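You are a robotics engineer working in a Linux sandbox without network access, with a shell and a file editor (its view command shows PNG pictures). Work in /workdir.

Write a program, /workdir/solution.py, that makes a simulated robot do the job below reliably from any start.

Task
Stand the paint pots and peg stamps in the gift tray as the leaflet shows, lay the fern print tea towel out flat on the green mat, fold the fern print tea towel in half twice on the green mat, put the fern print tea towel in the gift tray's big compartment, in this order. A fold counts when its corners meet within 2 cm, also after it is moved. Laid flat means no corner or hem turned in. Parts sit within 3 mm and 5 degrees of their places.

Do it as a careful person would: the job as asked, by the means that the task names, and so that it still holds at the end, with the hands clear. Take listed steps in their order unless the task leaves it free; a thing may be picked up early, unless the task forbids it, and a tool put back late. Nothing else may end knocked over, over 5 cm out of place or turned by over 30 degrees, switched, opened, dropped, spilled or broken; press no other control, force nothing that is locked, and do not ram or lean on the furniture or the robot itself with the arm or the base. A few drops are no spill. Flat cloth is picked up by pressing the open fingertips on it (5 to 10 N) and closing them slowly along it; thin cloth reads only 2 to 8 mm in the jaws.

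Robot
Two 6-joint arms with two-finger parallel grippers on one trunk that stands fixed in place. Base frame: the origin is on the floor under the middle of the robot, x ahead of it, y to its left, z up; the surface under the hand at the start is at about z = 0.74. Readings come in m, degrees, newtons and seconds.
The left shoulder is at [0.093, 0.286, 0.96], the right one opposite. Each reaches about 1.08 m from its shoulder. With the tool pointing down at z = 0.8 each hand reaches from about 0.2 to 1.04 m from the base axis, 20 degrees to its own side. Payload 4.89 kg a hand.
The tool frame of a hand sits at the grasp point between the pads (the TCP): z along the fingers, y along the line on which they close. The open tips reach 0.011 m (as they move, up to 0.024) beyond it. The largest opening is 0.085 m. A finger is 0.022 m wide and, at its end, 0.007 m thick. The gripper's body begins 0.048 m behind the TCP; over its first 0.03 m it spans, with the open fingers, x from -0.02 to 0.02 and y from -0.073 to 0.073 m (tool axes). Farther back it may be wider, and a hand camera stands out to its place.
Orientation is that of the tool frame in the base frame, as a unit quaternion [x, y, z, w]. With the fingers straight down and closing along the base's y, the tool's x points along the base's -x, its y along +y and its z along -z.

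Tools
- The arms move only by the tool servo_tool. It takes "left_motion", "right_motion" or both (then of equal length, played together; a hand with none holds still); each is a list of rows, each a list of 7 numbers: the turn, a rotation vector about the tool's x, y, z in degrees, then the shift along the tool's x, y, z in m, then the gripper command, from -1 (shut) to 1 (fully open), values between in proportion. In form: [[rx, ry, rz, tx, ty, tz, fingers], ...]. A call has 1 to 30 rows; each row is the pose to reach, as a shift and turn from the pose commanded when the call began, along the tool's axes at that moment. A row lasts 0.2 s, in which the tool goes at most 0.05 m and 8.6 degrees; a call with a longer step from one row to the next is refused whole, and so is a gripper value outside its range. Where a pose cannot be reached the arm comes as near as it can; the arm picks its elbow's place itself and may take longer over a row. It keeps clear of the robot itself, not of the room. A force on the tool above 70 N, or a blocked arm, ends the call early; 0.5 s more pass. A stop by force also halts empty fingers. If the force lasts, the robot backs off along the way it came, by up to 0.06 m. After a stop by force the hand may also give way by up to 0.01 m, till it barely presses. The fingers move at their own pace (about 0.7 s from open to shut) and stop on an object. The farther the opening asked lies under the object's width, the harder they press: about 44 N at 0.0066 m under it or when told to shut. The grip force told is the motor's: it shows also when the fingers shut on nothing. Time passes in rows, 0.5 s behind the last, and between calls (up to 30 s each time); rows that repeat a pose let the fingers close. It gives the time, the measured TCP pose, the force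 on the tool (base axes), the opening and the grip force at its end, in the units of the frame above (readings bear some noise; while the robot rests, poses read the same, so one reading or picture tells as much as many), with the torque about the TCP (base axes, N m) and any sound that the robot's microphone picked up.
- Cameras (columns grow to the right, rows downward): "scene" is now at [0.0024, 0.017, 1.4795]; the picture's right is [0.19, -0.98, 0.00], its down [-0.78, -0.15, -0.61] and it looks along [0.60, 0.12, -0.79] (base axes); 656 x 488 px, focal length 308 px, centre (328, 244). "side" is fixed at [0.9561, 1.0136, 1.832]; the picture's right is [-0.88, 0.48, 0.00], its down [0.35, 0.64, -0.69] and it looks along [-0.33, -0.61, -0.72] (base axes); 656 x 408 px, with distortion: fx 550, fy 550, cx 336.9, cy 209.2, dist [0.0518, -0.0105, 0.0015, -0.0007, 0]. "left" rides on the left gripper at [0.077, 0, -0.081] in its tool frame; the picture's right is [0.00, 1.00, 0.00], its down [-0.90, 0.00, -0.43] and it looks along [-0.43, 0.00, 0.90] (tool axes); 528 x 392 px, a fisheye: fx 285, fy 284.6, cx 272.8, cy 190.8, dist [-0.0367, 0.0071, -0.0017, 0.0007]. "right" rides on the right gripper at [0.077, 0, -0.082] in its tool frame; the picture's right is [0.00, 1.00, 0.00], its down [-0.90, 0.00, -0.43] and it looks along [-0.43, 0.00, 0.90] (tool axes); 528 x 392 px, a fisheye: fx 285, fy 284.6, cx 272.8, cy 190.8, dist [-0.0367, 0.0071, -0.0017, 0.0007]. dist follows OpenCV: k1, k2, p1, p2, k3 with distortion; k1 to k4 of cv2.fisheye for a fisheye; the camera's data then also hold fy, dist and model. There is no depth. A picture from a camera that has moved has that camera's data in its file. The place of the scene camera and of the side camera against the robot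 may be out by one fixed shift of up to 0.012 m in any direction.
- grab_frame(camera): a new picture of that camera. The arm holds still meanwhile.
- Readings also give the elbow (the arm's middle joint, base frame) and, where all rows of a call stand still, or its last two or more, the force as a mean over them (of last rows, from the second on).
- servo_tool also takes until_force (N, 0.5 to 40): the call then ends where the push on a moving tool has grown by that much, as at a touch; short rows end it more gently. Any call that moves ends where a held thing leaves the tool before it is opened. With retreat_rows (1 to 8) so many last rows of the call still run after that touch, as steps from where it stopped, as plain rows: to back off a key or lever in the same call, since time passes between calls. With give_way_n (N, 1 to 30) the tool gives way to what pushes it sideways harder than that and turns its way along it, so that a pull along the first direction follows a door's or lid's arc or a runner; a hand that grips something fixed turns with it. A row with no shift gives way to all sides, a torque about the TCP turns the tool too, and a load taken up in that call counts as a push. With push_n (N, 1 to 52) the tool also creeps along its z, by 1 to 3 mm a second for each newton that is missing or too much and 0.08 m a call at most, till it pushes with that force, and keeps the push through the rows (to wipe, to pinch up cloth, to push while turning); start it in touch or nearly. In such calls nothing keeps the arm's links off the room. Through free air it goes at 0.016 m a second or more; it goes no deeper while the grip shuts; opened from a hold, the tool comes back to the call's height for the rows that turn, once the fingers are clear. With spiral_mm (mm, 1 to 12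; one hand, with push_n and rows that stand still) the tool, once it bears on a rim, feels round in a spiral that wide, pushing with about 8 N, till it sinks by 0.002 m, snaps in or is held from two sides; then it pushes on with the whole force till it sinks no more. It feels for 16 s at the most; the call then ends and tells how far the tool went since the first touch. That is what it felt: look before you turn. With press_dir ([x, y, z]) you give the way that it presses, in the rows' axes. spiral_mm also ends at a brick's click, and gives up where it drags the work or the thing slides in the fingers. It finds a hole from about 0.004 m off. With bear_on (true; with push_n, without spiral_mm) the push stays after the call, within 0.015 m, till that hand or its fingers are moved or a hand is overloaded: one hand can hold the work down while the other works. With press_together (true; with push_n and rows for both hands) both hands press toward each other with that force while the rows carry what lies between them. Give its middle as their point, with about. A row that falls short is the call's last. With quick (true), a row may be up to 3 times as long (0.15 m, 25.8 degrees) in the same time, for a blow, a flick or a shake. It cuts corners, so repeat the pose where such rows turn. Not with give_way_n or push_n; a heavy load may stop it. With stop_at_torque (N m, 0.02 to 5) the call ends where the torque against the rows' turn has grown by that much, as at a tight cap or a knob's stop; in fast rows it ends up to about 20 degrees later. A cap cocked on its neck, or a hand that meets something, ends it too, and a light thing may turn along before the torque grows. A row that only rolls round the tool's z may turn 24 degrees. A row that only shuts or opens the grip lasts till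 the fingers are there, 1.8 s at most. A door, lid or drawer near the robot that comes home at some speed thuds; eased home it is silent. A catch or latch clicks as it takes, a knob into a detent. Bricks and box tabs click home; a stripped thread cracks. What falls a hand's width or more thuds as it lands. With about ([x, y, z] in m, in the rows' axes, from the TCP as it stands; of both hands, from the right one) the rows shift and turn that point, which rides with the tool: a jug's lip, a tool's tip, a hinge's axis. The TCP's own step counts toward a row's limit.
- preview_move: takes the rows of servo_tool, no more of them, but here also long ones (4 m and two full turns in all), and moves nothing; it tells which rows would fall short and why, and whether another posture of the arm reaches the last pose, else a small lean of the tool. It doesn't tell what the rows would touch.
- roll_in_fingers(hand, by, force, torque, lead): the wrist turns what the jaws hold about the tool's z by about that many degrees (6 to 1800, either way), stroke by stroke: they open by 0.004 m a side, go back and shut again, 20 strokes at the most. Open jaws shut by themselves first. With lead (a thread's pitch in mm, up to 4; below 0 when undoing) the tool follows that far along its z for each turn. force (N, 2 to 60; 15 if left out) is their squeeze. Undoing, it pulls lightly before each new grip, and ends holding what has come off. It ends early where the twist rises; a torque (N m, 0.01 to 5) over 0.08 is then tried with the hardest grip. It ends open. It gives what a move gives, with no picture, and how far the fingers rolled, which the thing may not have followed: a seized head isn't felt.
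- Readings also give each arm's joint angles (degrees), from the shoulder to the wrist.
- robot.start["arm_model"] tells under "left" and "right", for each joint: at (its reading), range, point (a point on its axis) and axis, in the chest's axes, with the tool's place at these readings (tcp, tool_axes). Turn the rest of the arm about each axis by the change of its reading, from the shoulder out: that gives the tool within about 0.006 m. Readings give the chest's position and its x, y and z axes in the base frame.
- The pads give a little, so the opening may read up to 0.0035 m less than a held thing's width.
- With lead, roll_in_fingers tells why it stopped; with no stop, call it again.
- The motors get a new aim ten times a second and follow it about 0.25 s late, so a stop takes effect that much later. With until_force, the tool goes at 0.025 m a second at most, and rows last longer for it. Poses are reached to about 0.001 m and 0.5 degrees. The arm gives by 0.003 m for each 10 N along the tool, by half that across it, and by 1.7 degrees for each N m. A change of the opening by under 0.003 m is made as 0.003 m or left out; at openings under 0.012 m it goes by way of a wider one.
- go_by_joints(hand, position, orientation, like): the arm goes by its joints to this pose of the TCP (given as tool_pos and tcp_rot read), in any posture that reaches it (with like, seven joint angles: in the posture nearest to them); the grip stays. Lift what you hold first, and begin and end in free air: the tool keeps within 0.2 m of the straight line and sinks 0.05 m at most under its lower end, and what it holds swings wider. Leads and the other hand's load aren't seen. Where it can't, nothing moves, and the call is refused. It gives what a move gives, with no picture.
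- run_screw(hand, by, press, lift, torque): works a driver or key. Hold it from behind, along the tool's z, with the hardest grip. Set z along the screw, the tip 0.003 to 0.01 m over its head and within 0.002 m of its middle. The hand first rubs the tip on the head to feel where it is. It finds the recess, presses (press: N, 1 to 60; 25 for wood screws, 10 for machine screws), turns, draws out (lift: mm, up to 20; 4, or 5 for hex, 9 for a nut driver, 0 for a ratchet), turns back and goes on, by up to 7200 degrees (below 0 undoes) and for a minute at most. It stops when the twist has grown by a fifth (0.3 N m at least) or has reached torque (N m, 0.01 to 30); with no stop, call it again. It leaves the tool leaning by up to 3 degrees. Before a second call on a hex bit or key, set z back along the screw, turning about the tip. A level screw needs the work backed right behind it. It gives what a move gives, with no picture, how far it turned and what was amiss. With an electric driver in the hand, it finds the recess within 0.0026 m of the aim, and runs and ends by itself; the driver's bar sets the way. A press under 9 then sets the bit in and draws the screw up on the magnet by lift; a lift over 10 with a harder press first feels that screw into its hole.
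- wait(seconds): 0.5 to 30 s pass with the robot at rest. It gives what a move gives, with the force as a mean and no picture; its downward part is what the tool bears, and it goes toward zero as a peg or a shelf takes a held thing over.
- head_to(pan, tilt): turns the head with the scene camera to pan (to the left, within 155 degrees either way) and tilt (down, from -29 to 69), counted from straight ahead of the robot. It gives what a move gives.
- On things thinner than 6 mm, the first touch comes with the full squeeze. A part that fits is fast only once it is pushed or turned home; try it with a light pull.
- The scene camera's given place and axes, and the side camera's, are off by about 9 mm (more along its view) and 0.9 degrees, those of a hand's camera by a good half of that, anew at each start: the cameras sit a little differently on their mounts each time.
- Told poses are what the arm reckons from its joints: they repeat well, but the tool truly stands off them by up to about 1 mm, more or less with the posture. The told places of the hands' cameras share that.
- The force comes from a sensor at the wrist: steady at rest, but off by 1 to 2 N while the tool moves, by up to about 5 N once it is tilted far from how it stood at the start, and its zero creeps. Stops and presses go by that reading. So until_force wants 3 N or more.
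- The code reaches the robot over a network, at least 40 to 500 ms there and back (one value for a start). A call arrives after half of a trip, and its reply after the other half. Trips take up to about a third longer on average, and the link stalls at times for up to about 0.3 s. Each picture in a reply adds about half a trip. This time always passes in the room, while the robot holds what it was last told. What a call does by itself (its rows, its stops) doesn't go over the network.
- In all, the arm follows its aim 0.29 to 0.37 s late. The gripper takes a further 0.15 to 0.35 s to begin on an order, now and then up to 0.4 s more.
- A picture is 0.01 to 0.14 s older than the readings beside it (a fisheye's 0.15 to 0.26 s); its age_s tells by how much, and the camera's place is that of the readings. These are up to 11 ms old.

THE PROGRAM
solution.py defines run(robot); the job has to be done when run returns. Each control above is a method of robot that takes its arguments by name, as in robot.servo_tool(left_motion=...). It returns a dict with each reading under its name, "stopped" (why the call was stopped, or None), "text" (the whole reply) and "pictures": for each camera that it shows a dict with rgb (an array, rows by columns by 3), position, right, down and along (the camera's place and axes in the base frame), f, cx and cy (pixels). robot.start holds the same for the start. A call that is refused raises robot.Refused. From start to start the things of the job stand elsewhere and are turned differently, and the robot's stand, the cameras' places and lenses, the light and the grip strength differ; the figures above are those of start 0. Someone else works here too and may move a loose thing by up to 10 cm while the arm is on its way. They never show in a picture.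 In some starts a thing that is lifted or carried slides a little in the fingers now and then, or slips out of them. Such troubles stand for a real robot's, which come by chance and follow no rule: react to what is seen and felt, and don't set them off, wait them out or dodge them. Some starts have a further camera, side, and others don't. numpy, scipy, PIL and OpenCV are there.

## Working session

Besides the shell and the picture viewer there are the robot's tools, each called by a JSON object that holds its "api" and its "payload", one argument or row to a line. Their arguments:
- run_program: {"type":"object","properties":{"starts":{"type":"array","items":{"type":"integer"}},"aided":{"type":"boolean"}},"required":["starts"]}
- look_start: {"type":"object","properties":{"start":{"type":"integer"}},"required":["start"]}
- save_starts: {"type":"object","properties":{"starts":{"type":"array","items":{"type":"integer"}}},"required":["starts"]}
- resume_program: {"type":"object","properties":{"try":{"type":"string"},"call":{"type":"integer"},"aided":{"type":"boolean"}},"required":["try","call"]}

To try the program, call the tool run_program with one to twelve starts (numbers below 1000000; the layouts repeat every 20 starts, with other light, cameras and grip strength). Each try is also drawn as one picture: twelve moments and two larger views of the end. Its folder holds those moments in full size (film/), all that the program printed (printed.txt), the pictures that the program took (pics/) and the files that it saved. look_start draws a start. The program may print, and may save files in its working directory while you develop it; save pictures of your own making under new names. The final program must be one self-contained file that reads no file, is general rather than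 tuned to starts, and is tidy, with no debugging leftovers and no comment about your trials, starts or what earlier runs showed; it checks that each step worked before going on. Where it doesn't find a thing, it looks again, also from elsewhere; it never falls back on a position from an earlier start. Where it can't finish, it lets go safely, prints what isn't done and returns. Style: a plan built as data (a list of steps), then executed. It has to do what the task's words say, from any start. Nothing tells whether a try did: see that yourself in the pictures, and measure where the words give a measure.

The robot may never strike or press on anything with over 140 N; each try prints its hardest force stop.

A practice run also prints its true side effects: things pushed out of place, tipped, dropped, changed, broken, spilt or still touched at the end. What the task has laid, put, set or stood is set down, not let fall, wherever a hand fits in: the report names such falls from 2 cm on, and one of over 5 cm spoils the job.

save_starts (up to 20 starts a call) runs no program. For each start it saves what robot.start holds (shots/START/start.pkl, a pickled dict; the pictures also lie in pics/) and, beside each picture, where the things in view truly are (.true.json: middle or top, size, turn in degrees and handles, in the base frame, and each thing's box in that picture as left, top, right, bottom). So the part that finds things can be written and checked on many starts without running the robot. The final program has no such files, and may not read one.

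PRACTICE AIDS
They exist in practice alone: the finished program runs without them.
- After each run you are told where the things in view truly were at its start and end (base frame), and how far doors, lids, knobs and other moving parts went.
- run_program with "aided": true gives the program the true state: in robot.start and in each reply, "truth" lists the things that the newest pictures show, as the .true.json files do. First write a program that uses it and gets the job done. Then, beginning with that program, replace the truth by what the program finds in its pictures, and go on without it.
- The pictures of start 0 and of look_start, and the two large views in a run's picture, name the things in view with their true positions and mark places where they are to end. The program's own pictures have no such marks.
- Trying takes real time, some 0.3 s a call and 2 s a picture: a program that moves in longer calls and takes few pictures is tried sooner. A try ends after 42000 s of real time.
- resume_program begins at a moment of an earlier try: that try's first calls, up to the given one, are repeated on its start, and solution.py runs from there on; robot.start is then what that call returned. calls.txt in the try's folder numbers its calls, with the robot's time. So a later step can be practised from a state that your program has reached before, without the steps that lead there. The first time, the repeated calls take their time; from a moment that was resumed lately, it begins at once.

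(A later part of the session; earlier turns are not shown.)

```bash
cd /workdir && cat src/d_mat.py src/e_parts.py src/f_tray.py
```

```text
# ---------------------------------------------------------------- the mat, and the hand cameras' true mounts

MAT_TINT = np.array([0.66, 1.0, 0.79])  # red, green and blue of the mat in white light


@functools.lru_cache(maxsize=8)
def blurred(picture, sigma):
    return cv2.GaussianBlur(picture.rgb.astype(np.float32), (0, 0), sigma)


def smooth(picture, sigma=0.8):
    return blurred(picture, sigma) * picture.balance.astype(np.float32)


def is_mat(colour):
    red, green, blue = np.moveaxis(colour, -1, 0)
    return (green > 25) & (red < 0.86 * green) & (red > 0.42 * green) & (blue < 0.97 * green) & (blue > 0.62 * green)


def is_wood(colour):
    red, green, blue = np.moveaxis(colour, -1, 0)
    return (green > 50) & (red > 1.03 * green) & (red < 1.35 * green) & (blue < 0.88 * green) & (blue > 0.55 * green)


class Chart:
    """A square grid on the table, on which pictures are seen from above."""

    def __init__(self, centre, half, cell):
        self.cell = cell
        self.origin = np.asarray(centre, float)[:2] - half
        columns, rows = np.ceil(2 * np.broadcast_to(half, 2) / cell).astype(int)
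        self.points = self.point(np.stack(np.meshgrid(np.arange(columns), np.arange(rows)), -1))

    def point(self, cells):
        return self.origin + np.asarray(cells) * self.cell

    def index(self, points):
        return (np.asarray(points)[..., :2] - self.origin) / self.cell

    def view(self, picture, image, z):
        return picture.sample(image, picture.project(at(self.points, z)))

    def lookup(self, image, points):
        column, row = np.moveaxis(np.round(self.index(points)).astype(int), -1, 0)
        return image[np.clip(row, 0, image.shape[0] - 1), np.clip(column, 0, image.shape[1] - 1)]


def disc(radius):
    return cv2.getStructuringElement(cv2.MORPH_ELLIPSE, (2 * int(round(radius)) + 1,) * 2)


def opened(mask, radius):
    return cv2.morphologyEx(mask.astype(np.uint8), cv2.MORPH_OPEN, disc(radius)) > 0


def closed(mask, radius):
    return cv2.morphologyEx(mask.astype(np.uint8), cv2.MORPH_CLOSE, disc(radius)) > 0


def largest(mask):
    labels, count = ndimage.label(mask)
    return labels == 1 + np.argmax(np.bincount(labels.ravel())[1:]) if count else mask


def find_edges(picture, image, points, outward, reach):
    """Pixels of the steepest rise of image along outward, within reach pixels of the points; also the ways."""
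    pixels = picture.project(points)
    ways = picture.project(points + 0.001 * outward) - pixels
    ways /= np.maximum(np.linalg.norm(ways, axis=1, keepdims=True), 1e-9)
    steps = np.arange(-reach - 1, reach + 1.01, 0.5)
    profiles = picture.sample(image, pixels[:, None] + steps[:, None] * ways[:, None])
    slopes = profiles[:, 4:] - profiles[:, :-4]
    best, row = np.clip(slopes.argmax(1), 1, slopes.shape[1] - 2), np.arange(len(points))
    before, peak, after = slopes[row, best - 1], slopes[row, best], slopes[row, best + 1]
    shift = np.clip(0.5 * (before - after) / np.minimum(before - 2 * peak + after, -1e-6), -1, 1)
    return pixels + (steps[best + 2] + 0.5 * shift)[:, None] * ways, ways, peak


class Mat:
    """The green mat: its middle, turn, half sizes and height."""

    def __init__(self, centre, yaw, half, z):
        self.centre, self.yaw, self.half, self.z = np.array(centre, float), float(yaw), np.array(half, float), z

    def point(self, local):
        return self.centre + np.asarray(local, float) @ turn("z", self.yaw)[:2, :2].T

    def local(self, points):
        return (np.asarray(points, float)[..., :2] - self.centre) @ turn("z", self.yaw)[:2, :2]

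    def border(self):
        """Points along the four sides, with each one's outward normal in the mat's own axes."""
        normals = np.repeat([[1, 0], [-1, 0], [0, 1], [0, -1]], 50, axis=0)
        along = np.tile(np.linspace(-0.96, 0.96, 50), 4)[:, None] * np.abs(normals[:, ::-1])
        return self.point((normals + along) * self.half), normals


def sight_mat(pictures):
    """The mat, roughly, or None."""
    chart = Chart([0.7, 0.0], np.array([0.5, 0.7]), 0.004)
    green = np.any([is_mat(chart.view(p, smooth(p), TABLE)) for p in pictures], axis=0)
    green = largest(opened(closed(green, 1), 3))
    if green.sum() * chart.cell ** 2 < 0.05:
        return None
    centre, size, yaw = cv2.minAreaRect(chart.points[green].astype(np.float32))
    return Mat(centre, wrap(yaw, 90), np.roll(size, int(round(yaw / 90))) / 2, TABLE)


def white_balance(pictures, mat):
    grid = np.stack(np.meshgrid(*[np.linspace(-0.95, 0.95, 40)] * 2), -1) * mat.half
    colours = np.concatenate([p.sample(smooth(p), p.project(at(mat.point(grid), mat.z))).reshape(-1, 3) / p.balance
                              for p in pictures])
    colours = colours[is_mat(colours)]
    return MAT_TINT / np.median(colours / colours[:, 1:2], axis=0)


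def calibrate(views, mat):
    """Fits the mat and both cameras' mounts to the mat's edges in views, a list of pictures for each hand."""
    spread = np.tile([0.004] * 3 + [0.007] * 3, 2)
    state = np.r_[np.zeros(12), mat.centre, np.radians(mat.yaw), mat.half]
    height = mat.z

    def settle(values):
        for k, hand in enumerate(HANDS):
            for picture in views[hand]:
                picture.remount(values[6 * k:6 * k + 6])
        return Mat(values[12:14], np.degrees(values[14]), values[15:17], height)

    def misfit(values, found):
        model = settle(values)
        gaps = [((model.local(p.on_plane(pixels, model.z)) * normals).sum(1) - np.abs(normals) @ model.half) * weights
                for p, pixels, normals, weights in found]
        return np.concatenate(gaps + [values[:12] / spread * 0.5])

    images = {id(p): smooth(p) for hand in HANDS for p in views[hand]}
    for reach in (24, 8, 3):
        mat, found = settle(state), []
        points, normals = mat.border()
        outward = at(mat.point(normals) - mat.centre, 0.0)
        for p in views["left"] + views["right"]:
            image = images[id(p)]
            pixels, ways, rise = find_edges(p, np.ascontiguousarray(image[..., 0]), at(points, mat.z), outward, reach)
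            good = (rise > 12) & is_mat(p.sample(image, pixels - 4 * ways)) & is_wood(p.sample(image, pixels + 4 * ways))
            scale = np.linalg.norm(p.project(at(points, mat.z) + 0.001 * outward) - p.project(at(points, mat.z)), axis=1)
            found.append((p, pixels[good], normals[good], 1000 * scale[good]))
        fit = least_squares(misfit, state, args=(found,), loss="soft_l1", f_scale=0.1 * reach, x_scale=0.005)
        state = fit.x
    mat = settle(state)
    return mat, {hand: state[6 * k:6 * k + 6] for k, hand in enumerate(HANDS)}, float(np.median(np.abs(fit.fun)))


# ---------------------------------------------------------------- finding the pots and stamps

POT = (0.0177, 0.0448)  # radius and height
STAMP = (0.0146, 0.0438)
BOARD = 0.009  # thickness of the board that the parts stand on
SEAM = 0.0115  # from a pot's middle to the seam of its lid

# size, hue, hue range and least saturation; black has no hue
PARTS = {
    "teal pot": (POT, 175, 14, 0.38), "yellow pot": (POT, 43, 9, 0.6), "pink pot": (POT, 339, 13, 0.4),
    "blue pot": (POT, 229, 18, 0.3), "green stamp": (STAMP, 103, 18, 0.33), "red stamp": (STAMP, 5, 9, 0.52),
    "black stamp": (STAMP, None, None, None)}
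RING = np.array([direction(a) for a in range(0, 360, 10)])


class Part:
    """A pot or stamp as a cylinder; axis points from its foot to its top, and sunk is how much a hole hides."""

    def __init__(self, name, centre, axis=UP, sunk=0.0):
        self.name, self.centre, self.axis, self.sunk = name, np.array(centre, float), unit(axis), sunk
        self.radius, self.height = PARTS[name][0]
        self.lying = abs(self.axis[2]) < 0.5
        self.rise = self.radius if self.lying else self.height / 2

    def shifted(self, change):
        """The part after a shift (x, y, z) and a turn on the table (radians)."""
        return Part(self.name, self.centre + change[:3], turn("z", np.degrees(change[3])) @ self.axis, self.sunk)

    def spokes(self):
        side = unit(np.cross(self.axis, UP if self.lying else [1.0, 0.0, 0.0]))
        return RING[:, :1] * side + RING[:, 1:] * np.cross(self.axis, side)

    def outline(self, picture):
        """The silhouette as a convex polygon of pixels."""
        rim = self.centre + self.radius * self.spokes()
        lift = self.axis * self.height / 2
        return cv2.convexHull(picture.project(np.r_[rim + lift, rim - lift + self.sunk * self.axis]).astype(np.float32))[:, 0]

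    def contour(self, picture):
        """Points of the surface that lie on the silhouette, with their outward normals."""
        spokes, to_camera = self.spokes(), picture.place - self.centre
        facing = spokes @ to_camera > self.radius
        points, normals = [], []
        for end in (1,) if self.sunk else (-1, 1):
            keep = facing != (end * self.axis @ to_camera > self.height / 2)
            rim = self.centre + end * self.axis * self.height / 2 + self.radius * spokes[keep]
            normal = np.cross(np.cross(self.axis, spokes[keep]), rim - picture.place)
            normal *= np.sign((normal * (rim - self.centre)).sum(1) + 1e-12)[:, None]
            points.append(rim)
            normals.append(normal / np.linalg.norm(normal, axis=1, keepdims=True))
        across = to_camera - self.axis * (self.axis @ to_camera)
        cosine = self.radius / max(np.linalg.norm(across), 1e-9)
        for side in (-1, 1) if cosine < 0.7 else ():
            spoke = cosine * unit(across) + side * np.sqrt(1 - cosine ** 2) * np.cross(self.axis, unit(across))
            steps = np.linspace(1.3 * self.sunk - 0.42 * self.height, 0.42 * self.height, 10)
            points.append(self.centre + self.radius * spoke + steps[:, None] * self.axis)
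            normals.append(np.tile(spoke, (10, 1)))
        return np.concatenate(points), np.concatenate(normals)


def colour_votes(picture, name):
    """Per pixel: 1 for the part's colour, about 0 for a like colour, a label or what is hidden, less for the rest."""
    hue, saturation, value = np.moveaxis(cv2.cvtColor(smooth(picture) / 255, cv2.COLOR_RGB2HSV), -1, 0)
    _, middle, spread, least = PARTS[name]
    if middle is None:
        span = picture.focal[0] / (picture.place[2] - TABLE - 0.04)
        around = cv2.morphologyEx(value, cv2.MORPH_CLOSE, np.ones((int(0.04 * span) | 1,) * 2))
        dots = value > 0.04 + 1.4 * cv2.morphologyEx(value, cv2.MORPH_OPEN, disc(0.0035 * span))
        face = cv2.dilate(opened(closed(dots, 0.006 * span), 0.005 * span).astype(np.uint8), disc(0.004 * span)) > 0
        grey = saturation * (value + 0.1) < 0.085 + 0.15 * closed(dots, 0.003 * span)
        own, dark = face & grey, grey * (value < 0.42) * (1 - value / (around + 0.001))
        akin = value < np.minimum(0.25, 0.8 * around)
    else:
        dark = np.zeros_like(value)
        own = (np.abs(wrap(hue - middle)) < spread) & (saturation > least) & (value > 0.07)
        akin = (np.abs(wrap(hue - middle)) < spread + 16) & (saturation > 0.7 * least) & (np.abs(hue - 35) > 17)
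        if name == "yellow pot":  # its lid may glare till it is no deeper in colour than the wood, but brighter
            own |= (np.abs(hue - 45) < 7) & (saturation > 0.38) & (value > 1.25 * np.median(value[picture.clear]) + 0.1)
            akin = (np.abs(hue - 38) < 10) & (saturation > least)
    pale = (saturation < 0.2) | (saturation < 0.36) & (np.abs(hue - 40) < 35)
    return np.select([~picture.clear, own, dark > 0.5, dark > 0.3, akin, pale], [0.0, 1.0, 0.8, 0.6, 0.25, -0.2], -0.7).astype(np.float32)


def cover(part, picture, votes):
    """The sum of the votes inside the part's silhouette, and the silhouette's area."""
    outline = part.outline(picture)
    low = np.maximum(np.floor(outline.min(0)), 0).astype(int)
    patch = votes[low[1]:max(int(outline[:, 1].max()) + 2, 0), low[0]:max(int(outline[:, 0].max()) + 2, 0)]
    if not patch.size:
        return 0.0, 1.0
    inside = cv2.fillConvexPoly(np.zeros(patch.shape, np.uint8), np.round((outline - low) * 16).astype(np.int32), 1, shift=4)
    return float(patch[inside > 0].sum()), cv2.contourArea(outline)


def climb(part, pictures, votes):
    """The nearby pose whose silhouettes take in most of the part's colour."""
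    def total(candidate):
        return sum(cover(candidate, p, v)[0] for p, v in zip(pictures, votes))

    best = total(part)
    moves = np.diag([1.0, 1.0, 0.0, 60.0])[[0, 1, 3] if part.lying else [0, 1]]
    for step in (0.006, 0.003, 0.0012):
        for _ in range(6):
            score, candidate = max(((total(c), c) for c in (part.shifted(m * step) for m in np.r_[moves, -moves])),
                                   key=lambda pair: pair[0])
            if score <= best:
                break
            best, part = score, candidate
    return part


def fit_edges(part, pictures, free_height=False):
    """The part fitted to the colour edges round its silhouettes, and the share of the contour that has an edge."""
    free = np.array([True, True, free_height, part.lying])
    images = [smooth(p, 0.6) for p in pictures]
    share = 0.0
    for reach in (5, 3, 2):
        rows, gaps, count = [], [], 0
        for picture, image in zip(pictures, images):
            points, normals = part.contour(picture)
            pixels = picture.project(points)
            ways = picture.project(points + 0.0001 * normals) - pixels
            scale = np.linalg.norm(ways, axis=1) / 0.0001
            ways /= np.linalg.norm(ways, axis=1, keepdims=True)
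            steps = np.arange(-reach - 1, reach + 1.01, 0.5)
            samples = pixels[:, None] + steps[:, None] * ways[:, None]
            seen = picture.sample(picture.clear.astype(np.float32), samples).min(1) > 0.99
            profiles = picture.sample(image, samples)
            slopes = np.linalg.norm((profiles[:, 4:] - profiles[:, :-4]) / (profiles.mean(1, keepdims=True) + 12), axis=2)
            best, row = slopes.argmax(1), np.arange(len(points))
            good = seen & (best > 0) & (best < slopes.shape[1] - 1) & (slopes[row, best] > 0.1)
            near = np.abs(np.arange(slopes.shape[1]) - best[:, None]) <= 2
            weights = np.maximum(slopes - 0.6 * slopes[row, best][:, None], 0) * near + 1e-9
            gaps.append(((weights * steps[2:-2]).sum(1) / weights.sum(1))[good])
            spin = (np.cross(UP, points - part.centre) * normals).sum(1)
            rows.append((np.c_[normals, spin] * scale[:, None])[good][:, free])
            count += seen.sum()
        rows, gaps = np.concatenate(rows), np.concatenate(gaps)
        if len(gaps) < 15:
            return part, 0.0
        rows = np.c_[rows, np.ones(len(rows))]
        weights, change = np.ones(len(gaps)), np.zeros(4)
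        stiffness = np.diag(np.r_[np.array([1e3, 1e3, 1e3, 1.0])[free], 30.0 if not free_height else 1e6])
        for _ in range(8):
            solution = np.linalg.solve(rows.T * weights @ rows + stiffness, rows.T * weights @ gaps)
            weights = 1 / (1 + ((gaps - rows @ solution) / (0.2 * reach)) ** 2)
        change[free] = solution[:-1]
        part, share = part.shifted(change), float((np.abs(gaps - rows @ solution) < 0.8).sum() / count)
    return part, share


def sight_part(name, pictures, levels, known=None):
    """The part's pose from the pictures, or None; levels(spot) lists the (height, sunk) it may rest at there."""
    votes = [colour_votes(p, name) for p in pictures]
    radius, height = PARTS[name][0]
    seeds, poses = [], []
    for picture, mask in [(p, vote > level) for level in (0.9, 0.7, 0.5) for p, vote in zip(pictures, votes)]:
        count, _, stats, middles = cv2.connectedComponentsWithStats(closed(opened(mask, 1), 4).astype(np.uint8))
        for k in range(1, count):
            spot = picture.on_plane(middles[k], TABLE + 0.025)
            size = stats[k, cv2.CC_STAT_AREA] / cv2.contourArea(Part(name, at(spot, TABLE + 0.025)).outline(picture))
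            if 0.08 < size < 2.5 and levels(spot) and all(distance(spot, other) > 0.012 for other in seeds):
                seeds.append(spot)
                poses += [Part(name, at(picture.on_plane(middles[k], z + share * height), z + height / 2), UP, sunk)
                          for z, sunk in levels(spot) for share in (0.5, 1.0)]
                poses += [Part(name, at(spot, levels(spot)[0][0] + radius), at(direction(a), 0.0)) for a in (0, 60, 120)]
    poses = [climb(pose, pictures, votes) for pose in poses] + [pose for pose in poses if not pose.lying]
    poses += [pose.shifted(np.r_[way * pose.axis, 0]) for pose in poses if pose.lying for way in (-0.005, 0.005)]
    clear = [p.clear.astype(np.float32) for p in pictures]

    def filled(pose):
        seen = [cover(pose, p, c) for p, c in zip(pictures, clear)]
        if max(area / whole for area, whole in seen) < 0.7:
            return 0.0
        return sum(cover(pose, p, v)[0] for p, v in zip(pictures, votes)) / sum(area for area, _ in seen)

    best, found = 0.0, None
    for pose in poses + [known] * (known is not None):
        if filled(pose) > 0.1:
            pose, share = fit_edges(pose, pictures)
            merit = share + 0.5 * filled(pose)
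            if share > 0.45 and filled(pose) > 0.15 and merit > best and levels(pose.centre[:2]):
                best, found = merit, pose
    return found


def shows_dots(part, picture):
    """Whether the end of a stamp that faces the camera is the one with the white dots."""
    end = part.axis * np.sign(part.axis @ (picture.place - part.centre))
    points = part.centre + end * part.height / 2 + np.array([0.005, 0.0075, 0.01])[:, None, None] * part.spokes()
    white = picture.sample(smooth(picture, 0.5), picture.project(points)).min(-1) + 10
    return np.percentile(white, 92) > 1.4 * np.percentile(white, 20)


def top_end(part, picture):
    """The part with its axis toward its top: a pot's lid or a stamp's dots."""
    if part.name.endswith("stamp"):
        way = np.sign(part.axis @ (picture.place - part.centre)) * (1 if shows_dots(part, picture) else -1)
    elif part.lying:
        spokes = part.spokes()
        spokes = spokes[spokes @ unit(picture.place - part.centre) > 0.45]
        steps = np.arange(-0.018, 0.0181, 0.00025)
        points = part.centre + part.radius * spokes[:, None] + steps[:, None] * part.axis
        profile = np.median(np.log(picture.sample(smooth(picture, 0.5), picture.project(points)).max(-1) + 5), axis=0)
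        dip = ndimage.grey_closing(profile, size=13) - profile
        way = max((1, -1), key=lambda end: dip[np.abs(steps - end * SEAM) < 0.0018].max())
    else:
        way = 1
    return Part(part.name, part.centre, way * part.axis, part.sunk)


# ---------------------------------------------------------------- finding the tray

INSERT_TOP = TABLE + 0.02
TRAY_FLOOR = TABLE + 0.006
TRAY_RIM = TABLE + 0.028
TRAY_HALF = np.array([0.13, 0.16])
COMPARTMENT = np.array([0.0, -0.06])
PLAY = 0.001  # by how much a hole's radius exceeds its part's

# the leaflet's plan: each part's hole in the tray's axes, seen from above with the insert at the top
HOLES = {
    "teal pot": (-0.09, 0.124), "yellow pot": (-0.03, 0.124), "pink pot": (0.03, 0.124), "blue pot": (0.09, 0.124),
    "green stamp": (-0.06, 0.064), "red stamp": (0.0, 0.064), "black stamp": (0.06, 0.064)}


class Tray(Mat):
    """The gift tray; its own y axis points from the big compartment to the insert."""

    def __init__(self, centre, yaw):
        super().__init__(centre, yaw, TRAY_HALF, TRAY_RIM)

    def hole(self, name):
        return self.point(HOLES[name])


def sight_tray(pictures, around):
    """The tray, roughly, from the pattern of its brown insert, or None."""
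    chart = Chart(around, 0.42, 0.004)
    brown, seen = 0.0, 0.0
    for picture in pictures:
        red, green, blue = np.moveaxis(chart.view(picture, smooth(picture), INSERT_TOP), -1, 0)
        clear = chart.view(picture, picture.clear.astype(np.float32), INSERT_TOP)
        brown = brown + clear * np.clip((red / (green + 1) - 1.18) / 0.14, 0, 1) * (blue < green) * (red < 1.8 * green)
        seen = seen + clear
    brown = np.where(seen > 0.5, brown / np.maximum(seen, 0.5), 0.3).astype(np.float32)
    patch = Chart([0, 0], 0.17, chart.cell)
    best, found = 0.45, None
    for yaw in range(0, 360, 4):
        local = Tray([0, 0], yaw).local(patch.points)
        inside = (np.abs(local) < [0.125, 0.06]).all(-1)
        solid = inside.copy()
        for name, hole in HOLES.items():
            solid &= np.linalg.norm(local + [0, 0.095] - hole, axis=-1) > PARTS[name][0][0]
        plain = (np.abs(local - [0, -0.02]) < [0.133, 0.088]).all(-1) & ~solid
        pattern = (solid / solid.sum() - 0.5 * (plain & inside) / (plain & inside).sum()
                   - 0.5 * (plain & ~inside) / (plain & ~inside).sum())
        _, score, _, corner = cv2.minMaxLoc(cv2.matchTemplate(brown, pattern.astype(np.float32), cv2.TM_CCORR))
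        if score > best:
            best, found = score, Tray(chart.point(corner) + 0.17 - Tray([0, 0], yaw).point([0, 0.095]), yaw)
    return found


def fit_tray(tray, picture, empty):
    """The tray fitted to the rims of the empty holes, and for each one in view the share of its rim that fits."""
    image = np.ascontiguousarray(smooth(picture, 0.6)[..., 1])
    spokes = np.array([direction(a) for a in range(0, 360, 6)])
    clear = picture.clear.astype(np.float32)
    empty = [n for n in empty if picture.sample(clear, picture.project(at(tray.hole(n) + 0.015 * spokes, INSERT_TOP))).mean() > 0.8]
    shares = {}
    for reach in (7, 4, 2, 2):
        rows, gaps, names = [], [], []
        for name in empty:
            centre, radius = tray.hole(name), PARTS[name][0][0] + PLAY
            rim = at(centre + radius * spokes, INSERT_TOP)
            beyond = np.linalg.norm(picture.on_plane(picture.project(rim), TRAY_FLOOR) - centre, axis=1) - radius
            floor = at(centre + (radius - 0.0003) * spokes, TRAY_FLOOR + 0.0005)
            for points, keep, sign in ((rim, beyond < -0.001, -1), (floor, beyond > 0.001, -1), (rim, beyond > 0.003, 1)):
                keep = keep & (picture.sample(clear, picture.project(points)) > 0.99)
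                if keep.any() and (sign < 0 or reach < 4):
                    pixels, _, rise = find_edges(picture, sign * image, points[keep], at(spokes[keep], 0.0), reach)
                    offset = picture.on_plane(pixels, points[0, 2]) - points[keep, :2]
                    good = rise > 4 + 0.06 * picture.sample(image, pixels)
                    gaps.append((offset * spokes[keep]).sum(1)[good] * 1000)
                    rows.append(np.c_[spokes[keep], spokes[keep] @ left_of(centre - tray.centre), np.full(keep.sum(), sign * 0.001)][good] * 1000)
                    names += [name if sign < 0 else ""] * good.sum()
        if len(names) < 20:
            return tray, {}
        rows, gaps = np.concatenate(rows), np.concatenate(gaps)
        weights = np.ones(len(gaps))
        for _ in range(10):
            change = np.linalg.solve(rows.T * weights @ rows + np.diag([1e3, 1e3, 2e3, 10]), rows.T * weights @ gaps)
            weights = 1 / (1 + ((gaps - rows @ change) / (0.12 * reach)) ** 2)
        tray = Tray(tray.centre + change[:2], tray.yaw + np.degrees(change[2]))
        fits = np.abs(gaps - rows @ change) < 0.6
        shares = {name: float((fits & (np.array(names) == name)).sum() / len(spokes)) for name in empty}
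    return tray, shares
```

```bash
cd /workdir && cat src/g_bench.py src/h_pack.py
```

```text
# ---------------------------------------------------------------- getting one's bearings

SIDE = {"left": 1, "right": -1}
OTHER = {"left": "right", "right": "left"}
CRUISE = TABLE + 0.15  # a height of the TCP that clears everything on the table


class Bench:
    """The robot at its table, and what it knows of the things on it."""

    def __init__(self, robot):
        self.rig = Rig(robot)
        self.mat = self.tray = None
        self.loose = {}
        self.packed = []

    def get_bearings(self):
        """Finds the mat, calibrates the hand cameras on its edges and finds the tray."""
        rig, views, mat = self.rig, {h: [] for h in HANDS}, None
        for ahead, aside in ((0.6, 0.33), (0.75, 0.22), (0.5, 0.22)):
            rig.move(rest=1, **{h: ([ahead, SIDE[h] * aside, 1.1], tool(0, -15), WIDE) for h in HANDS})
            for hand in HANDS:
                views[hand].append(rig.picture(hand))
            mat = sight_mat(views["left"] + views["right"])
            if mat is not None and mat.half.min() > 0.16:
                break
        if mat is None:
            raise Trouble("the green mat isn't to be seen")
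        for back, aside, height, yaw, pitch in ((0.06, 0.2, 0.24, 0, -15), (0.1, 0.22, 0.17, 80, -10), (0.1, 0.22, 0.17, -80, -10)):
            rig.move(rest=1, **{h: (at(mat.point([-back, SIDE[h] * aside]), TABLE + height), tool(SIDE[h] * yaw, pitch))
                                for h in HANDS})
            for hand in HANDS:
                views[hand].append(rig.picture(hand))
        for hand in HANDS:
            rig.balance[hand] = white_balance(views[hand], mat)
            for picture in views[hand]:
                picture.balance = rig.balance[hand]
        self.mat, rig.mount, misfit = calibrate(views, mat)
        if misfit > 1.0:
            raise Trouble("the hand cameras don't agree on the mat's edges")
        self.tray = sight_tray(views["left"], self.mat.point([0, 0.4]))

    def parking(self, hand):
        return at(self.mat.point([-0.1, SIDE[hand] * 0.42]), TABLE + 0.24), tool(0, -10)

    def park(self, hand):
        place = self.rig.aim[hand][0]
        if distance(place, self.parking(hand)[0]) > 0.01 and self.rig.go(hand, (at(place, max(place[2], CRUISE)),), self.parking(hand)):
            self.rig.go(hand, self.parking(hand))

    def make_way(self, hand, spot):
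        """Parks the other hand if it is near where this one is going."""
        if SIDE[hand] * (spot[1] - self.rig.aim[OTHER[hand]][0][1]) < 0.4:
            self.park(OTHER[hand])

    def travel(self, hand, place, axes, opening=None):
        """Takes a hand up, across and down to a pose."""
        self.make_way(hand, place)
        start, legs = self.rig.aim[hand][0], []
        if distance(start[:2], place[:2]) > 0.04:
            legs += [(at(start, CRUISE),)] * int(start[2] < CRUISE - 0.002)
            legs += [(at(place, CRUISE), axes, opening)] * int(place[2] < CRUISE - 0.002)
        return self.rig.go(hand, *legs, (place, axes, opening), rest=1)

    def look(self, hand, spot, height=0.26, yaw=0.0):
        """A picture from above a spot on the table, or from as near to it as the hand gets."""
        axes = tool(yaw, -12)
        place = at(np.asarray(spot, float) + 0.05 * direction(yaw), TABLE + height)
        for _ in range(12):
            if self.rig.room(hand, place, axes) > 4:
                break
            place = place + at(0.03 * unit(self.parking(hand)[0][:2] - place[:2]), 0.0)
        self.travel(hand, place, axes, WIDE)
        return self.rig.picture(hand)

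    def let_go(self):
        """Sets down whatever the hands hold, opens them and lifts them clear."""
        rig = self.rig
        for hand in HANDS:
            if rig.width(hand) > rig.opening[hand] + 0.001 and rig.opening[hand] < 0.04:
                rig.go(hand, (at(rig.aim[hand][0], TABLE + 0.03),), step=0.005, until_force=5)
            if rig.opening[hand] < 0.05:
                rig.grip(hand, 0.052)
            rig.rise(hand, CRUISE)


# ---------------------------------------------------------------- standing the parts in the tray

BITE = 0.02  # how far the fingertips reach down a standing part
LEANS = (-50.0, 40.0)  # the tool's pitch before and after it turns a part over by a right angle
SKIM = 0.012  # how far a carried part clears what is under it
SWEEP = (("right", (0.02, -0.4), (0.04, -0.27)), ("right", (0.04, -0.1), (0.02, 0.04)),
         ("left", (0.04, 0.12), (0.02, 0.26)), ("left", (0.04, 0.4), (0.02, 0.54)),
         ("right", (-0.1, -0.5), (0.1, -0.52)), ("right", (-0.1, -0.2), (0.12, -0.18)))


def cheapest_path(chart, cost, start, goal):
    """The cheapest way over a chart, as a smooth line of closely spaced points."""
    cells = np.arange(cost.size).reshape(cost.shape)
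    pairs = [(cells[:, :-1], cells[:, 1:], 1.0), (cells[:-1], cells[1:], 1.0),
             (cells[:-1, :-1], cells[1:, 1:], 1.414), (cells[:-1, 1:], cells[1:, :-1], 1.414)]
    first, second = (np.concatenate([pair[k].ravel() for pair in pairs]) for k in (0, 1))
    lengths = np.concatenate([np.full(pair[0].size, pair[2]) for pair in pairs])
    graph = coo_matrix((lengths * (cost.flat[first] + cost.flat[second]), (first, second)), (cost.size,) * 2)
    following = csgraph.dijkstra(graph, False, chart.lookup(cells, goal), return_predecessors=True)[1]
    path = [chart.lookup(cells, start)]
    while following[path[-1]] >= 0:
        path.append(following[path[-1]])
    points = np.r_[[start] * 6, chart.points.reshape(-1, 2)[path[1:-1]], [goal] * 6]
    return ndimage.gaussian_filter1d(points, 1.3, axis=0, mode="nearest")


class Packer:
    """Gets the parts upright, hands them from the right hand to the left by way of the mat, and seats them."""

    def __init__(self, bench):
        self.bench, self.rig = bench, bench.rig
        self.chart = self.covered = self.relay = None

    def levels(self, spot):
        """The (height, depth in a hole) that a part may rest at, at a spot; none off the table."""
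        mat, tray = self.bench.mat, self.bench.tray
        ahead, aside = mat.local(spot)
        if not -0.23 < ahead < 0.26 or abs(aside) > 0.7:
            return []
        if (np.abs(tray.local(spot)) < tray.half).all():
            on_insert = tray.local(spot)[1] > 0.03
            return [(INSERT_TOP, 0.0), (TRAY_FLOOR, INSERT_TOP - TRAY_FLOOR)] if on_insert else [(TRAY_FLOOR, 0.0)]
        return [(TABLE, 0.0)] + [(TABLE + BOARD, 0.0)] * int(aside < 0.01 - mat.half[1])

    def notice(self, pictures):
        """Notes the loose parts that the pictures show, and gives their names."""
        bench, seen = self.bench, []
        for name in PARTS:
            if name not in bench.packed:
                taken = [bench.loose[n].centre[:2] for n in seen] + [bench.tray.hole(n) for n in bench.packed]
                part = sight_part(name, pictures, lambda spot: self.levels(spot) * all(distance(spot, t) > 0.024 for t in taken),
                                  bench.loose.get(name))
                if part is not None:
                    bench.loose[name] = part
                    seen.append(name)
        return seen

    def search(self, name):
        """Looks the table over, beginning where the part was last known."""
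        bench = self.bench
        last = bench.loose.pop(name, None)
        sweep = list(SWEEP)
        if last is not None:
            sweep.sort(key=lambda view: distance(bench.mat.point(np.mean(view[1:], axis=0)), last.centre[:2]))
        for hand, *spots in sweep:
            if name in self.notice([bench.look(hand, bench.mat.point(spot)) for spot in spots]):
                return
        raise Trouble(f"the {name} isn't to be seen")

    def find_tray(self):
        bench, pictures = self.bench, []
        for spot in ((0.0, 0.42), (0.06, 0.52), (-0.08, 0.36)):
            pictures.append(bench.look("left", bench.mat.point(spot), 0.34))
            bench.tray = sight_tray(pictures, bench.mat.point([0, 0.4]))
            if bench.tray is not None:
                return
        raise Trouble("the tray isn't to be seen")

    def obstacles(self, but):
        """(middle, radius) of the other parts."""
        bench = self.bench
        circles = [(p.centre[:2], p.radius + 0.009 * p.lying) for n, p in bench.loose.items() if n != but]
        return circles + [(bench.tray.hole(n), PARTS[n][0][0]) for n in bench.packed if n != but]

    def finger_room(self, name, spot, yaw):
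        """The least gap between the other parts and the fingers, opened round this part."""
        inner = PARTS[name][0][0] + 0.009
        gaps = [0.012]
        for middle, radius in self.obstacles(name):
            along, across = np.abs((middle - spot) @ turn("z", yaw)[:2, :2])
            gaps.append(np.hypot(max(along - 0.011, 0), max(across - inner - 0.013, inner - across, 0)) - radius)
        return min(gaps)

    def best_yaw(self, hand, name, spots, yaws):
        """The yaw with most room for fingers and arm at all the spots, or None where the hand can't get there."""
        def merit(yaw):
            room = min(self.rig.room(hand, at(s, z), tool(yaw)) for s in spots for z in (TABLE + 0.03, CRUISE))
            return min(self.finger_room(name, s, yaw) for s in spots) - 2e-5 * abs(yaw) - (room < 4)

        yaw = max(yaws, key=merit)
        return yaw if merit(yaw) > -0.5 else None

    def grasp_yaw(self, hand, part):
        if part.lying:
            yaws = [y for y in (wrap(heading(part.axis)), wrap(heading(-part.axis))) if abs(y) < 120]
        else:
            yaws = range(-90, 91, 10)
        return self.best_yaw(hand, part.name, [part.centre[:2]], yaws)

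    def hover(self, hand, name):
        """Brings the hand over the part and measures it from there; None if it isn't as it was."""
        bench, rig = self.bench, self.rig
        for _ in range(4):
            known = bench.loose[name]
            yaw = self.grasp_yaw(hand, known)
            if yaw is None:
                return None
            bench.travel(hand, at(known.centre, known.centre[2] + known.rise + 0.055), tool(yaw), 2 * known.radius + 0.018)
            picture = rig.picture(hand)
            if name not in self.notice([picture]):
                self.search(name)
                return None
            part = bench.loose[name]
            if part.lying != known.lying:
                return None
            turned = abs(wrap(heading(part.axis) - yaw, 180)) if part.lying else 0
            if distance(part.centre, known.centre) < 0.014 and turned < 15 and (
                    self.finger_room(name, part.centre[:2], yaw) > 0.002 or self.grasp_yaw(hand, part) == yaw):
                return top_end(part, picture), yaw
        return None

    def take(self, hand, part, place, axes):
        """Comes in along the fingers, grips the part and checks that it is held."""
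        rig = self.rig
        back = np.clip((rig.aim[hand][0][2] - place[2]) / -axes[2, 2], 0.04, 0.08)
        if rig.go(hand, (place - back * axes[:, 2], axes), (place,), step=0.02, rest=1):
            raise Trouble(f"the way to the {part.name} is blocked")
        rig.grip(hand, 2 * part.radius - 0.006)
        if abs(rig.width(hand) - 2 * part.radius + 0.001) > 0.0035:
            raise Trouble(f"the fingers missed the {part.name}")

    def heights(self, name):
        """Per cell of the chart, how high a carried part has to be to clear what is there."""
        bench, points = self.bench, self.chart.points
        heights = np.where(bench.mat.local(points)[..., 1] < 0.04 - bench.mat.half[1], BOARD, 0.0)
        heights[(np.abs(bench.tray.local(points)) < bench.tray.half + 0.04).all(-1)] = TRAY_RIM - TABLE
        for middle, radius in self.obstacles(name):
            heights[np.linalg.norm(points - middle, axis=-1) < radius + 0.036] = BOARD + POT[1]
        heights[ndimage.distance_transform_edt(~self.covered) * self.chart.cell < 0.03] = 0.075
        return heights

    def carry(self, hand, part, goal, axes, foot):
        """Carries the part low round what is in the way; foot is the TCP's height with the part on the table."""
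        rig, (start, start_axes) = self.rig, self.rig.aim[hand]
        heights = self.heights(part.name)
        brink = np.maximum(np.abs(self.bench.mat.local(self.chart.points)[..., 0]) - 0.13, 0)
        path = cheapest_path(self.chart, 1 + 100 * heights + 1500 * brink ** 2, start[:2], goal)
        levels = ndimage.maximum_filter1d(self.chart.lookup(heights, path), 5)
        steps = np.r_[0, np.cumsum(np.linalg.norm(np.diff(path, axis=0), axis=1))]
        levels = (levels - 1.2 * np.abs(steps[:, None] - steps)).max(1) + foot + SKIM
        picks = np.searchsorted(steps, np.linspace(0, steps[-1], 2 + int(steps[-1] / 0.025))[1:-1]).tolist() + [-1]
        poses = [(at(path[k], levels[k]), between(start_axes, axes, (n + 1) / len(picks))) for n, k in enumerate(picks)]
        self.bench.make_way(hand, goal)
        self.still_held(hand, part, rig.go(hand, (at(start, max(levels[0], start[2] + SKIM)),), *poses, rest=1))

    def still_held(self, hand, part, stopped):
        """Checks the hold after a move, and notes where to look for the part."""
        self.bench.loose[part.name] = Part(part.name, at(self.rig.pose(hand)[0], TABLE + part.height / 2))
        if stopped or self.rig.width(hand) < 2 * part.radius - 0.003:
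            raise Trouble(f"the {part.name} didn't get there")

    def lower(self, hand, z, force=4.0):
        """Lowers the hand gently till what it holds touches, at most to z; tells whether it touched."""
        return bool(self.rig.go(hand, (at(self.rig.aim[hand][0], z),), step=0.0025, until_force=force))

    def release(self, hand, part):
        rig = self.rig
        rig.grip(hand, 2 * part.radius + 0.016)
        place, axes = rig.aim[hand]
        rig.go(hand, (place - 0.05 * axes[:, 2],), step=0.025)

    def survey(self, name):
        """Maps what the towel covers, and keeps a bare spot on the mat where the hands pass parts on."""
        bench = self.bench
        chart = self.chart = Chart(bench.mat.centre, np.array([0.25, 0.75]), 0.008)
        local = bench.mat.local(chart.points)
        on_mat = (np.abs(local) < bench.mat.half - 0.01).all(-1)
        picture = bench.look("left", bench.mat.point([0.05, 0.04]), 0.34)
        seen = chart.view(picture, picture.clear.astype(np.float32), TABLE) > 0.99
        covered = on_mat & seen & ~is_mat(chart.view(picture, smooth(picture, 1.5), TABLE))
        self.covered = closed(largest(opened(covered, 1)), 3)
        room = ndimage.distance_transform_edt(~self.covered & (seen | ~on_mat)) * chart.cell
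        for middle, radius in self.obstacles(name):
            room = np.minimum(room, np.linalg.norm(chart.points - middle, axis=-1) - radius)
        if self.relay is not None and chart.lookup(room, self.relay) > 0.07:
            return
        merit = np.minimum(room, 0.11) - 0.15 * np.linalg.norm(local - [-0.08, 0.12], axis=-1)
        merit[(np.abs(local) > bench.mat.half - [0.08, 0.11]).any(-1)] = -1
        for index in np.argsort(-merit.ravel())[:1000:5]:
            self.relay = chart.points.reshape(-1, 2)[index]
            if all(self.rig.room(h, at(self.relay, CRUISE), tool()) > 12 for h in HANDS):
                return
        raise Trouble("there is no free spot on the mat")

    def righting_yaw(self):
        """The way a part has to lie at the relay spot for the left hand to turn it over."""
        def merit(yaw):
            poses = [(at(self.relay, z), tool(yaw, pitch)) for pitch in LEANS for z in (TABLE + 0.03, TABLE + 0.1)]
            return min([22] + [self.rig.room("left", place - 0.06 * axes[:, 2], axes) for place, axes in poses]) - 0.1 * yaw

        return max((0, 15, 30, 45, 60), key=merit)

    def pick_up(self, hand, part, yaw):
        """Takes a part from above; gives the TCP's height with the part's underside on the table."""
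        foot = TABLE + tip_reach(2 * part.radius) + (0.0115 if part.lying else part.height - BITE)
        yaw += wrap(heading(part.axis) - yaw, 180) * part.lying
        self.take(hand, part, at(part.centre, foot + part.centre[2] - part.rise - TABLE), tool(yaw))
        return foot

    def pass_on(self, hand, part, yaw):
        """Moves a part to the relay spot; a lying one is laid ready to be turned over."""
        foot = self.pick_up(hand, part, yaw)
        yaw = self.righting_yaw() if part.lying else yaw
        self.carry(hand, part, self.relay, tool(yaw), foot)
        self.lower(hand, foot - 0.006)
        self.release(hand, part)
        self.bench.loose[part.name] = Part(part.name, at(self.relay, TABLE + part.rise), at(direction(yaw), 0.0) if part.lying else UP)

    def turn_over(self, part):
        """Takes a part aslant and turns it by a right angle: a lying one upright, an upturned one on its side."""
        rig, yaw = self.rig, self.righting_yaw()
        yaw += wrap(heading(part.axis) - yaw, 180) * part.lying
        first, last = (tool(yaw, pitch) for pitch in LEANS[::-1 if part.axis[:2] @ direction(yaw) < -0.5 else 1])
        turning = last @ first.T
        toward_hand = -unit(at(first[:, 2], 0.0))
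        offset = 0.011 * toward_hand + 0.008 * UP if part.lying else 0.008 * toward_hand + 0.011 * UP
        after = Part(part.name, at(part.centre, TABLE), turning @ part.axis)
        place = after.centre + after.rise * UP + turning @ offset
        rig.go("left", (part.centre + offset - 0.075 * first[:, 2] + 0.02 * UP, first))
        self.take("left", part, part.centre + offset, first)
        stopped = rig.go("left", (part.centre + offset + 0.022 * UP,), (place + 0.016 * UP, last), rest=1)
        self.still_held("left", part, stopped)
        self.lower("left", place[2] - 0.006)
        self.release("left", part)
        rig.rise("left", TABLE + 0.11)
        self.bench.loose[part.name] = after.shifted([0, 0, after.rise, 0])

    def sight_hole(self, part, yaw, foot):
        """Carries the part to just beside its hole, and measures the hole from there."""
        bench, rig, name = self.bench, self.rig, part.name
        for _ in range(4):
            self.carry("left", part, bench.tray.hole(name) + 0.038 * direction(yaw), tool(yaw), foot)
            tray, shares = fit_tray(bench.tray, rig.picture("left"), [n for n in HOLES if n not in bench.packed])
            if shares.get(name, 0) > 0.35 and np.median(list(shares.values())) > 0.2:
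                moved, bench.tray = distance(tray.hole(name), bench.tray.hole(name)), tray
                if moved < 0.008:
                    return tray.hole(name)
            else:
                self.still_held("left", part, bench.travel("left", at(bench.tray.centre + [0.08, 0], TABLE + 0.24), tool()))
                bench.tray = sight_tray([rig.picture("left")], bench.tray.centre) or bench.tray
        raise Trouble(f"the {name}'s hole isn't to be seen")

    def insert(self, part, yaw):
        """Takes a standing part with the left hand and seats it in its hole; tells whether it sits there."""
        bench, rig, name = self.bench, self.rig, part.name
        foot = self.pick_up("left", part, yaw)
        yaw = self.best_yaw("left", name, [bench.tray.hole(name)], [yaw] + list(range(-90, 91, 15))) or 0
        hole = self.sight_hole(part, yaw, foot)
        seat = foot + TRAY_FLOOR - TABLE
        stopped = rig.go("left", (at(hole, rig.aim["left"][0][2]),), (at(hole, seat + 0.026),), step=0.02, rest=1)
        self.still_held("left", part, stopped)
        self.lower("left", seat - 0.005)
        if rig.pose("left")[0][2] > seat + 0.006:
            rig.go("left", (None,), rest=2, push_n=10, spiral_mm=4)
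        self.release("left", part)
        bench.loose[name] = self.seated(name)
        rig.go("left", (at(hole + 0.015 * direction(yaw), TRAY_FLOOR + part.height + 0.06),), rest=1)
        return self.is_seated(name, rig.picture("left"))

    def seated(self, name):
        return Part(name, at(self.bench.tray.hole(name), TRAY_FLOOR + PARTS[name][0][1] / 2), UP, INSERT_TOP - TRAY_FLOOR)

    def is_seated(self, name, picture):
        part, share = fit_edges(self.seated(name), [picture])
        score, area = cover(part, picture, colour_votes(picture, name))
        return share > 0.45 and score > 0.1 * area and distance(part.centre, self.seated(name).centre) < 0.003

    def advance(self, name):
        """Does the next thing that the part needs; tells whether it is in its hole now."""
        bench = self.bench
        if name not in bench.loose:
            self.search(name)
        known = bench.loose[name]
        hand = "left" if bench.mat.local(known.centre)[1] > -0.1 and self.grasp_yaw("left", known) is not None else "right"
        sight = self.hover(hand, name)
        if sight is None:
            return False
        part, yaw = sight
        upright = part.axis[2] > 0.5
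        if upright and part.sunk and distance(part.centre[:2], bench.tray.hole(name)) < 0.004:
            return True
        if hand == "left" and upright and not (np.abs(bench.tray.local(part.centre)) < bench.tray.half).all():
            return self.insert(part, yaw)
        askew = part.lying and abs(wrap(heading(part.axis) - self.righting_yaw(), 180)) > 15
        if hand == "left" and distance(part.centre[:2], self.relay) < 0.03 and not askew:
            self.turn_over(part)
        else:
            self.pass_on(hand, part, yaw)
        return False

    def pack(self, name):
        """Stands one part in its hole."""
        bench = self.bench
        if bench.tray is None:
            self.find_tray()
        self.survey(name)
        for _ in range(20):
            try:
                if self.advance(name):
                    bench.packed.append(name)
                    del bench.loose[name]
                    return
            except Trouble as trouble:
                print(f"{trouble}; looking again")
                bench.let_go()
                self.survey(name)
                self.search(name)
        raise Trouble(f"the {name} isn't in its hole")
```

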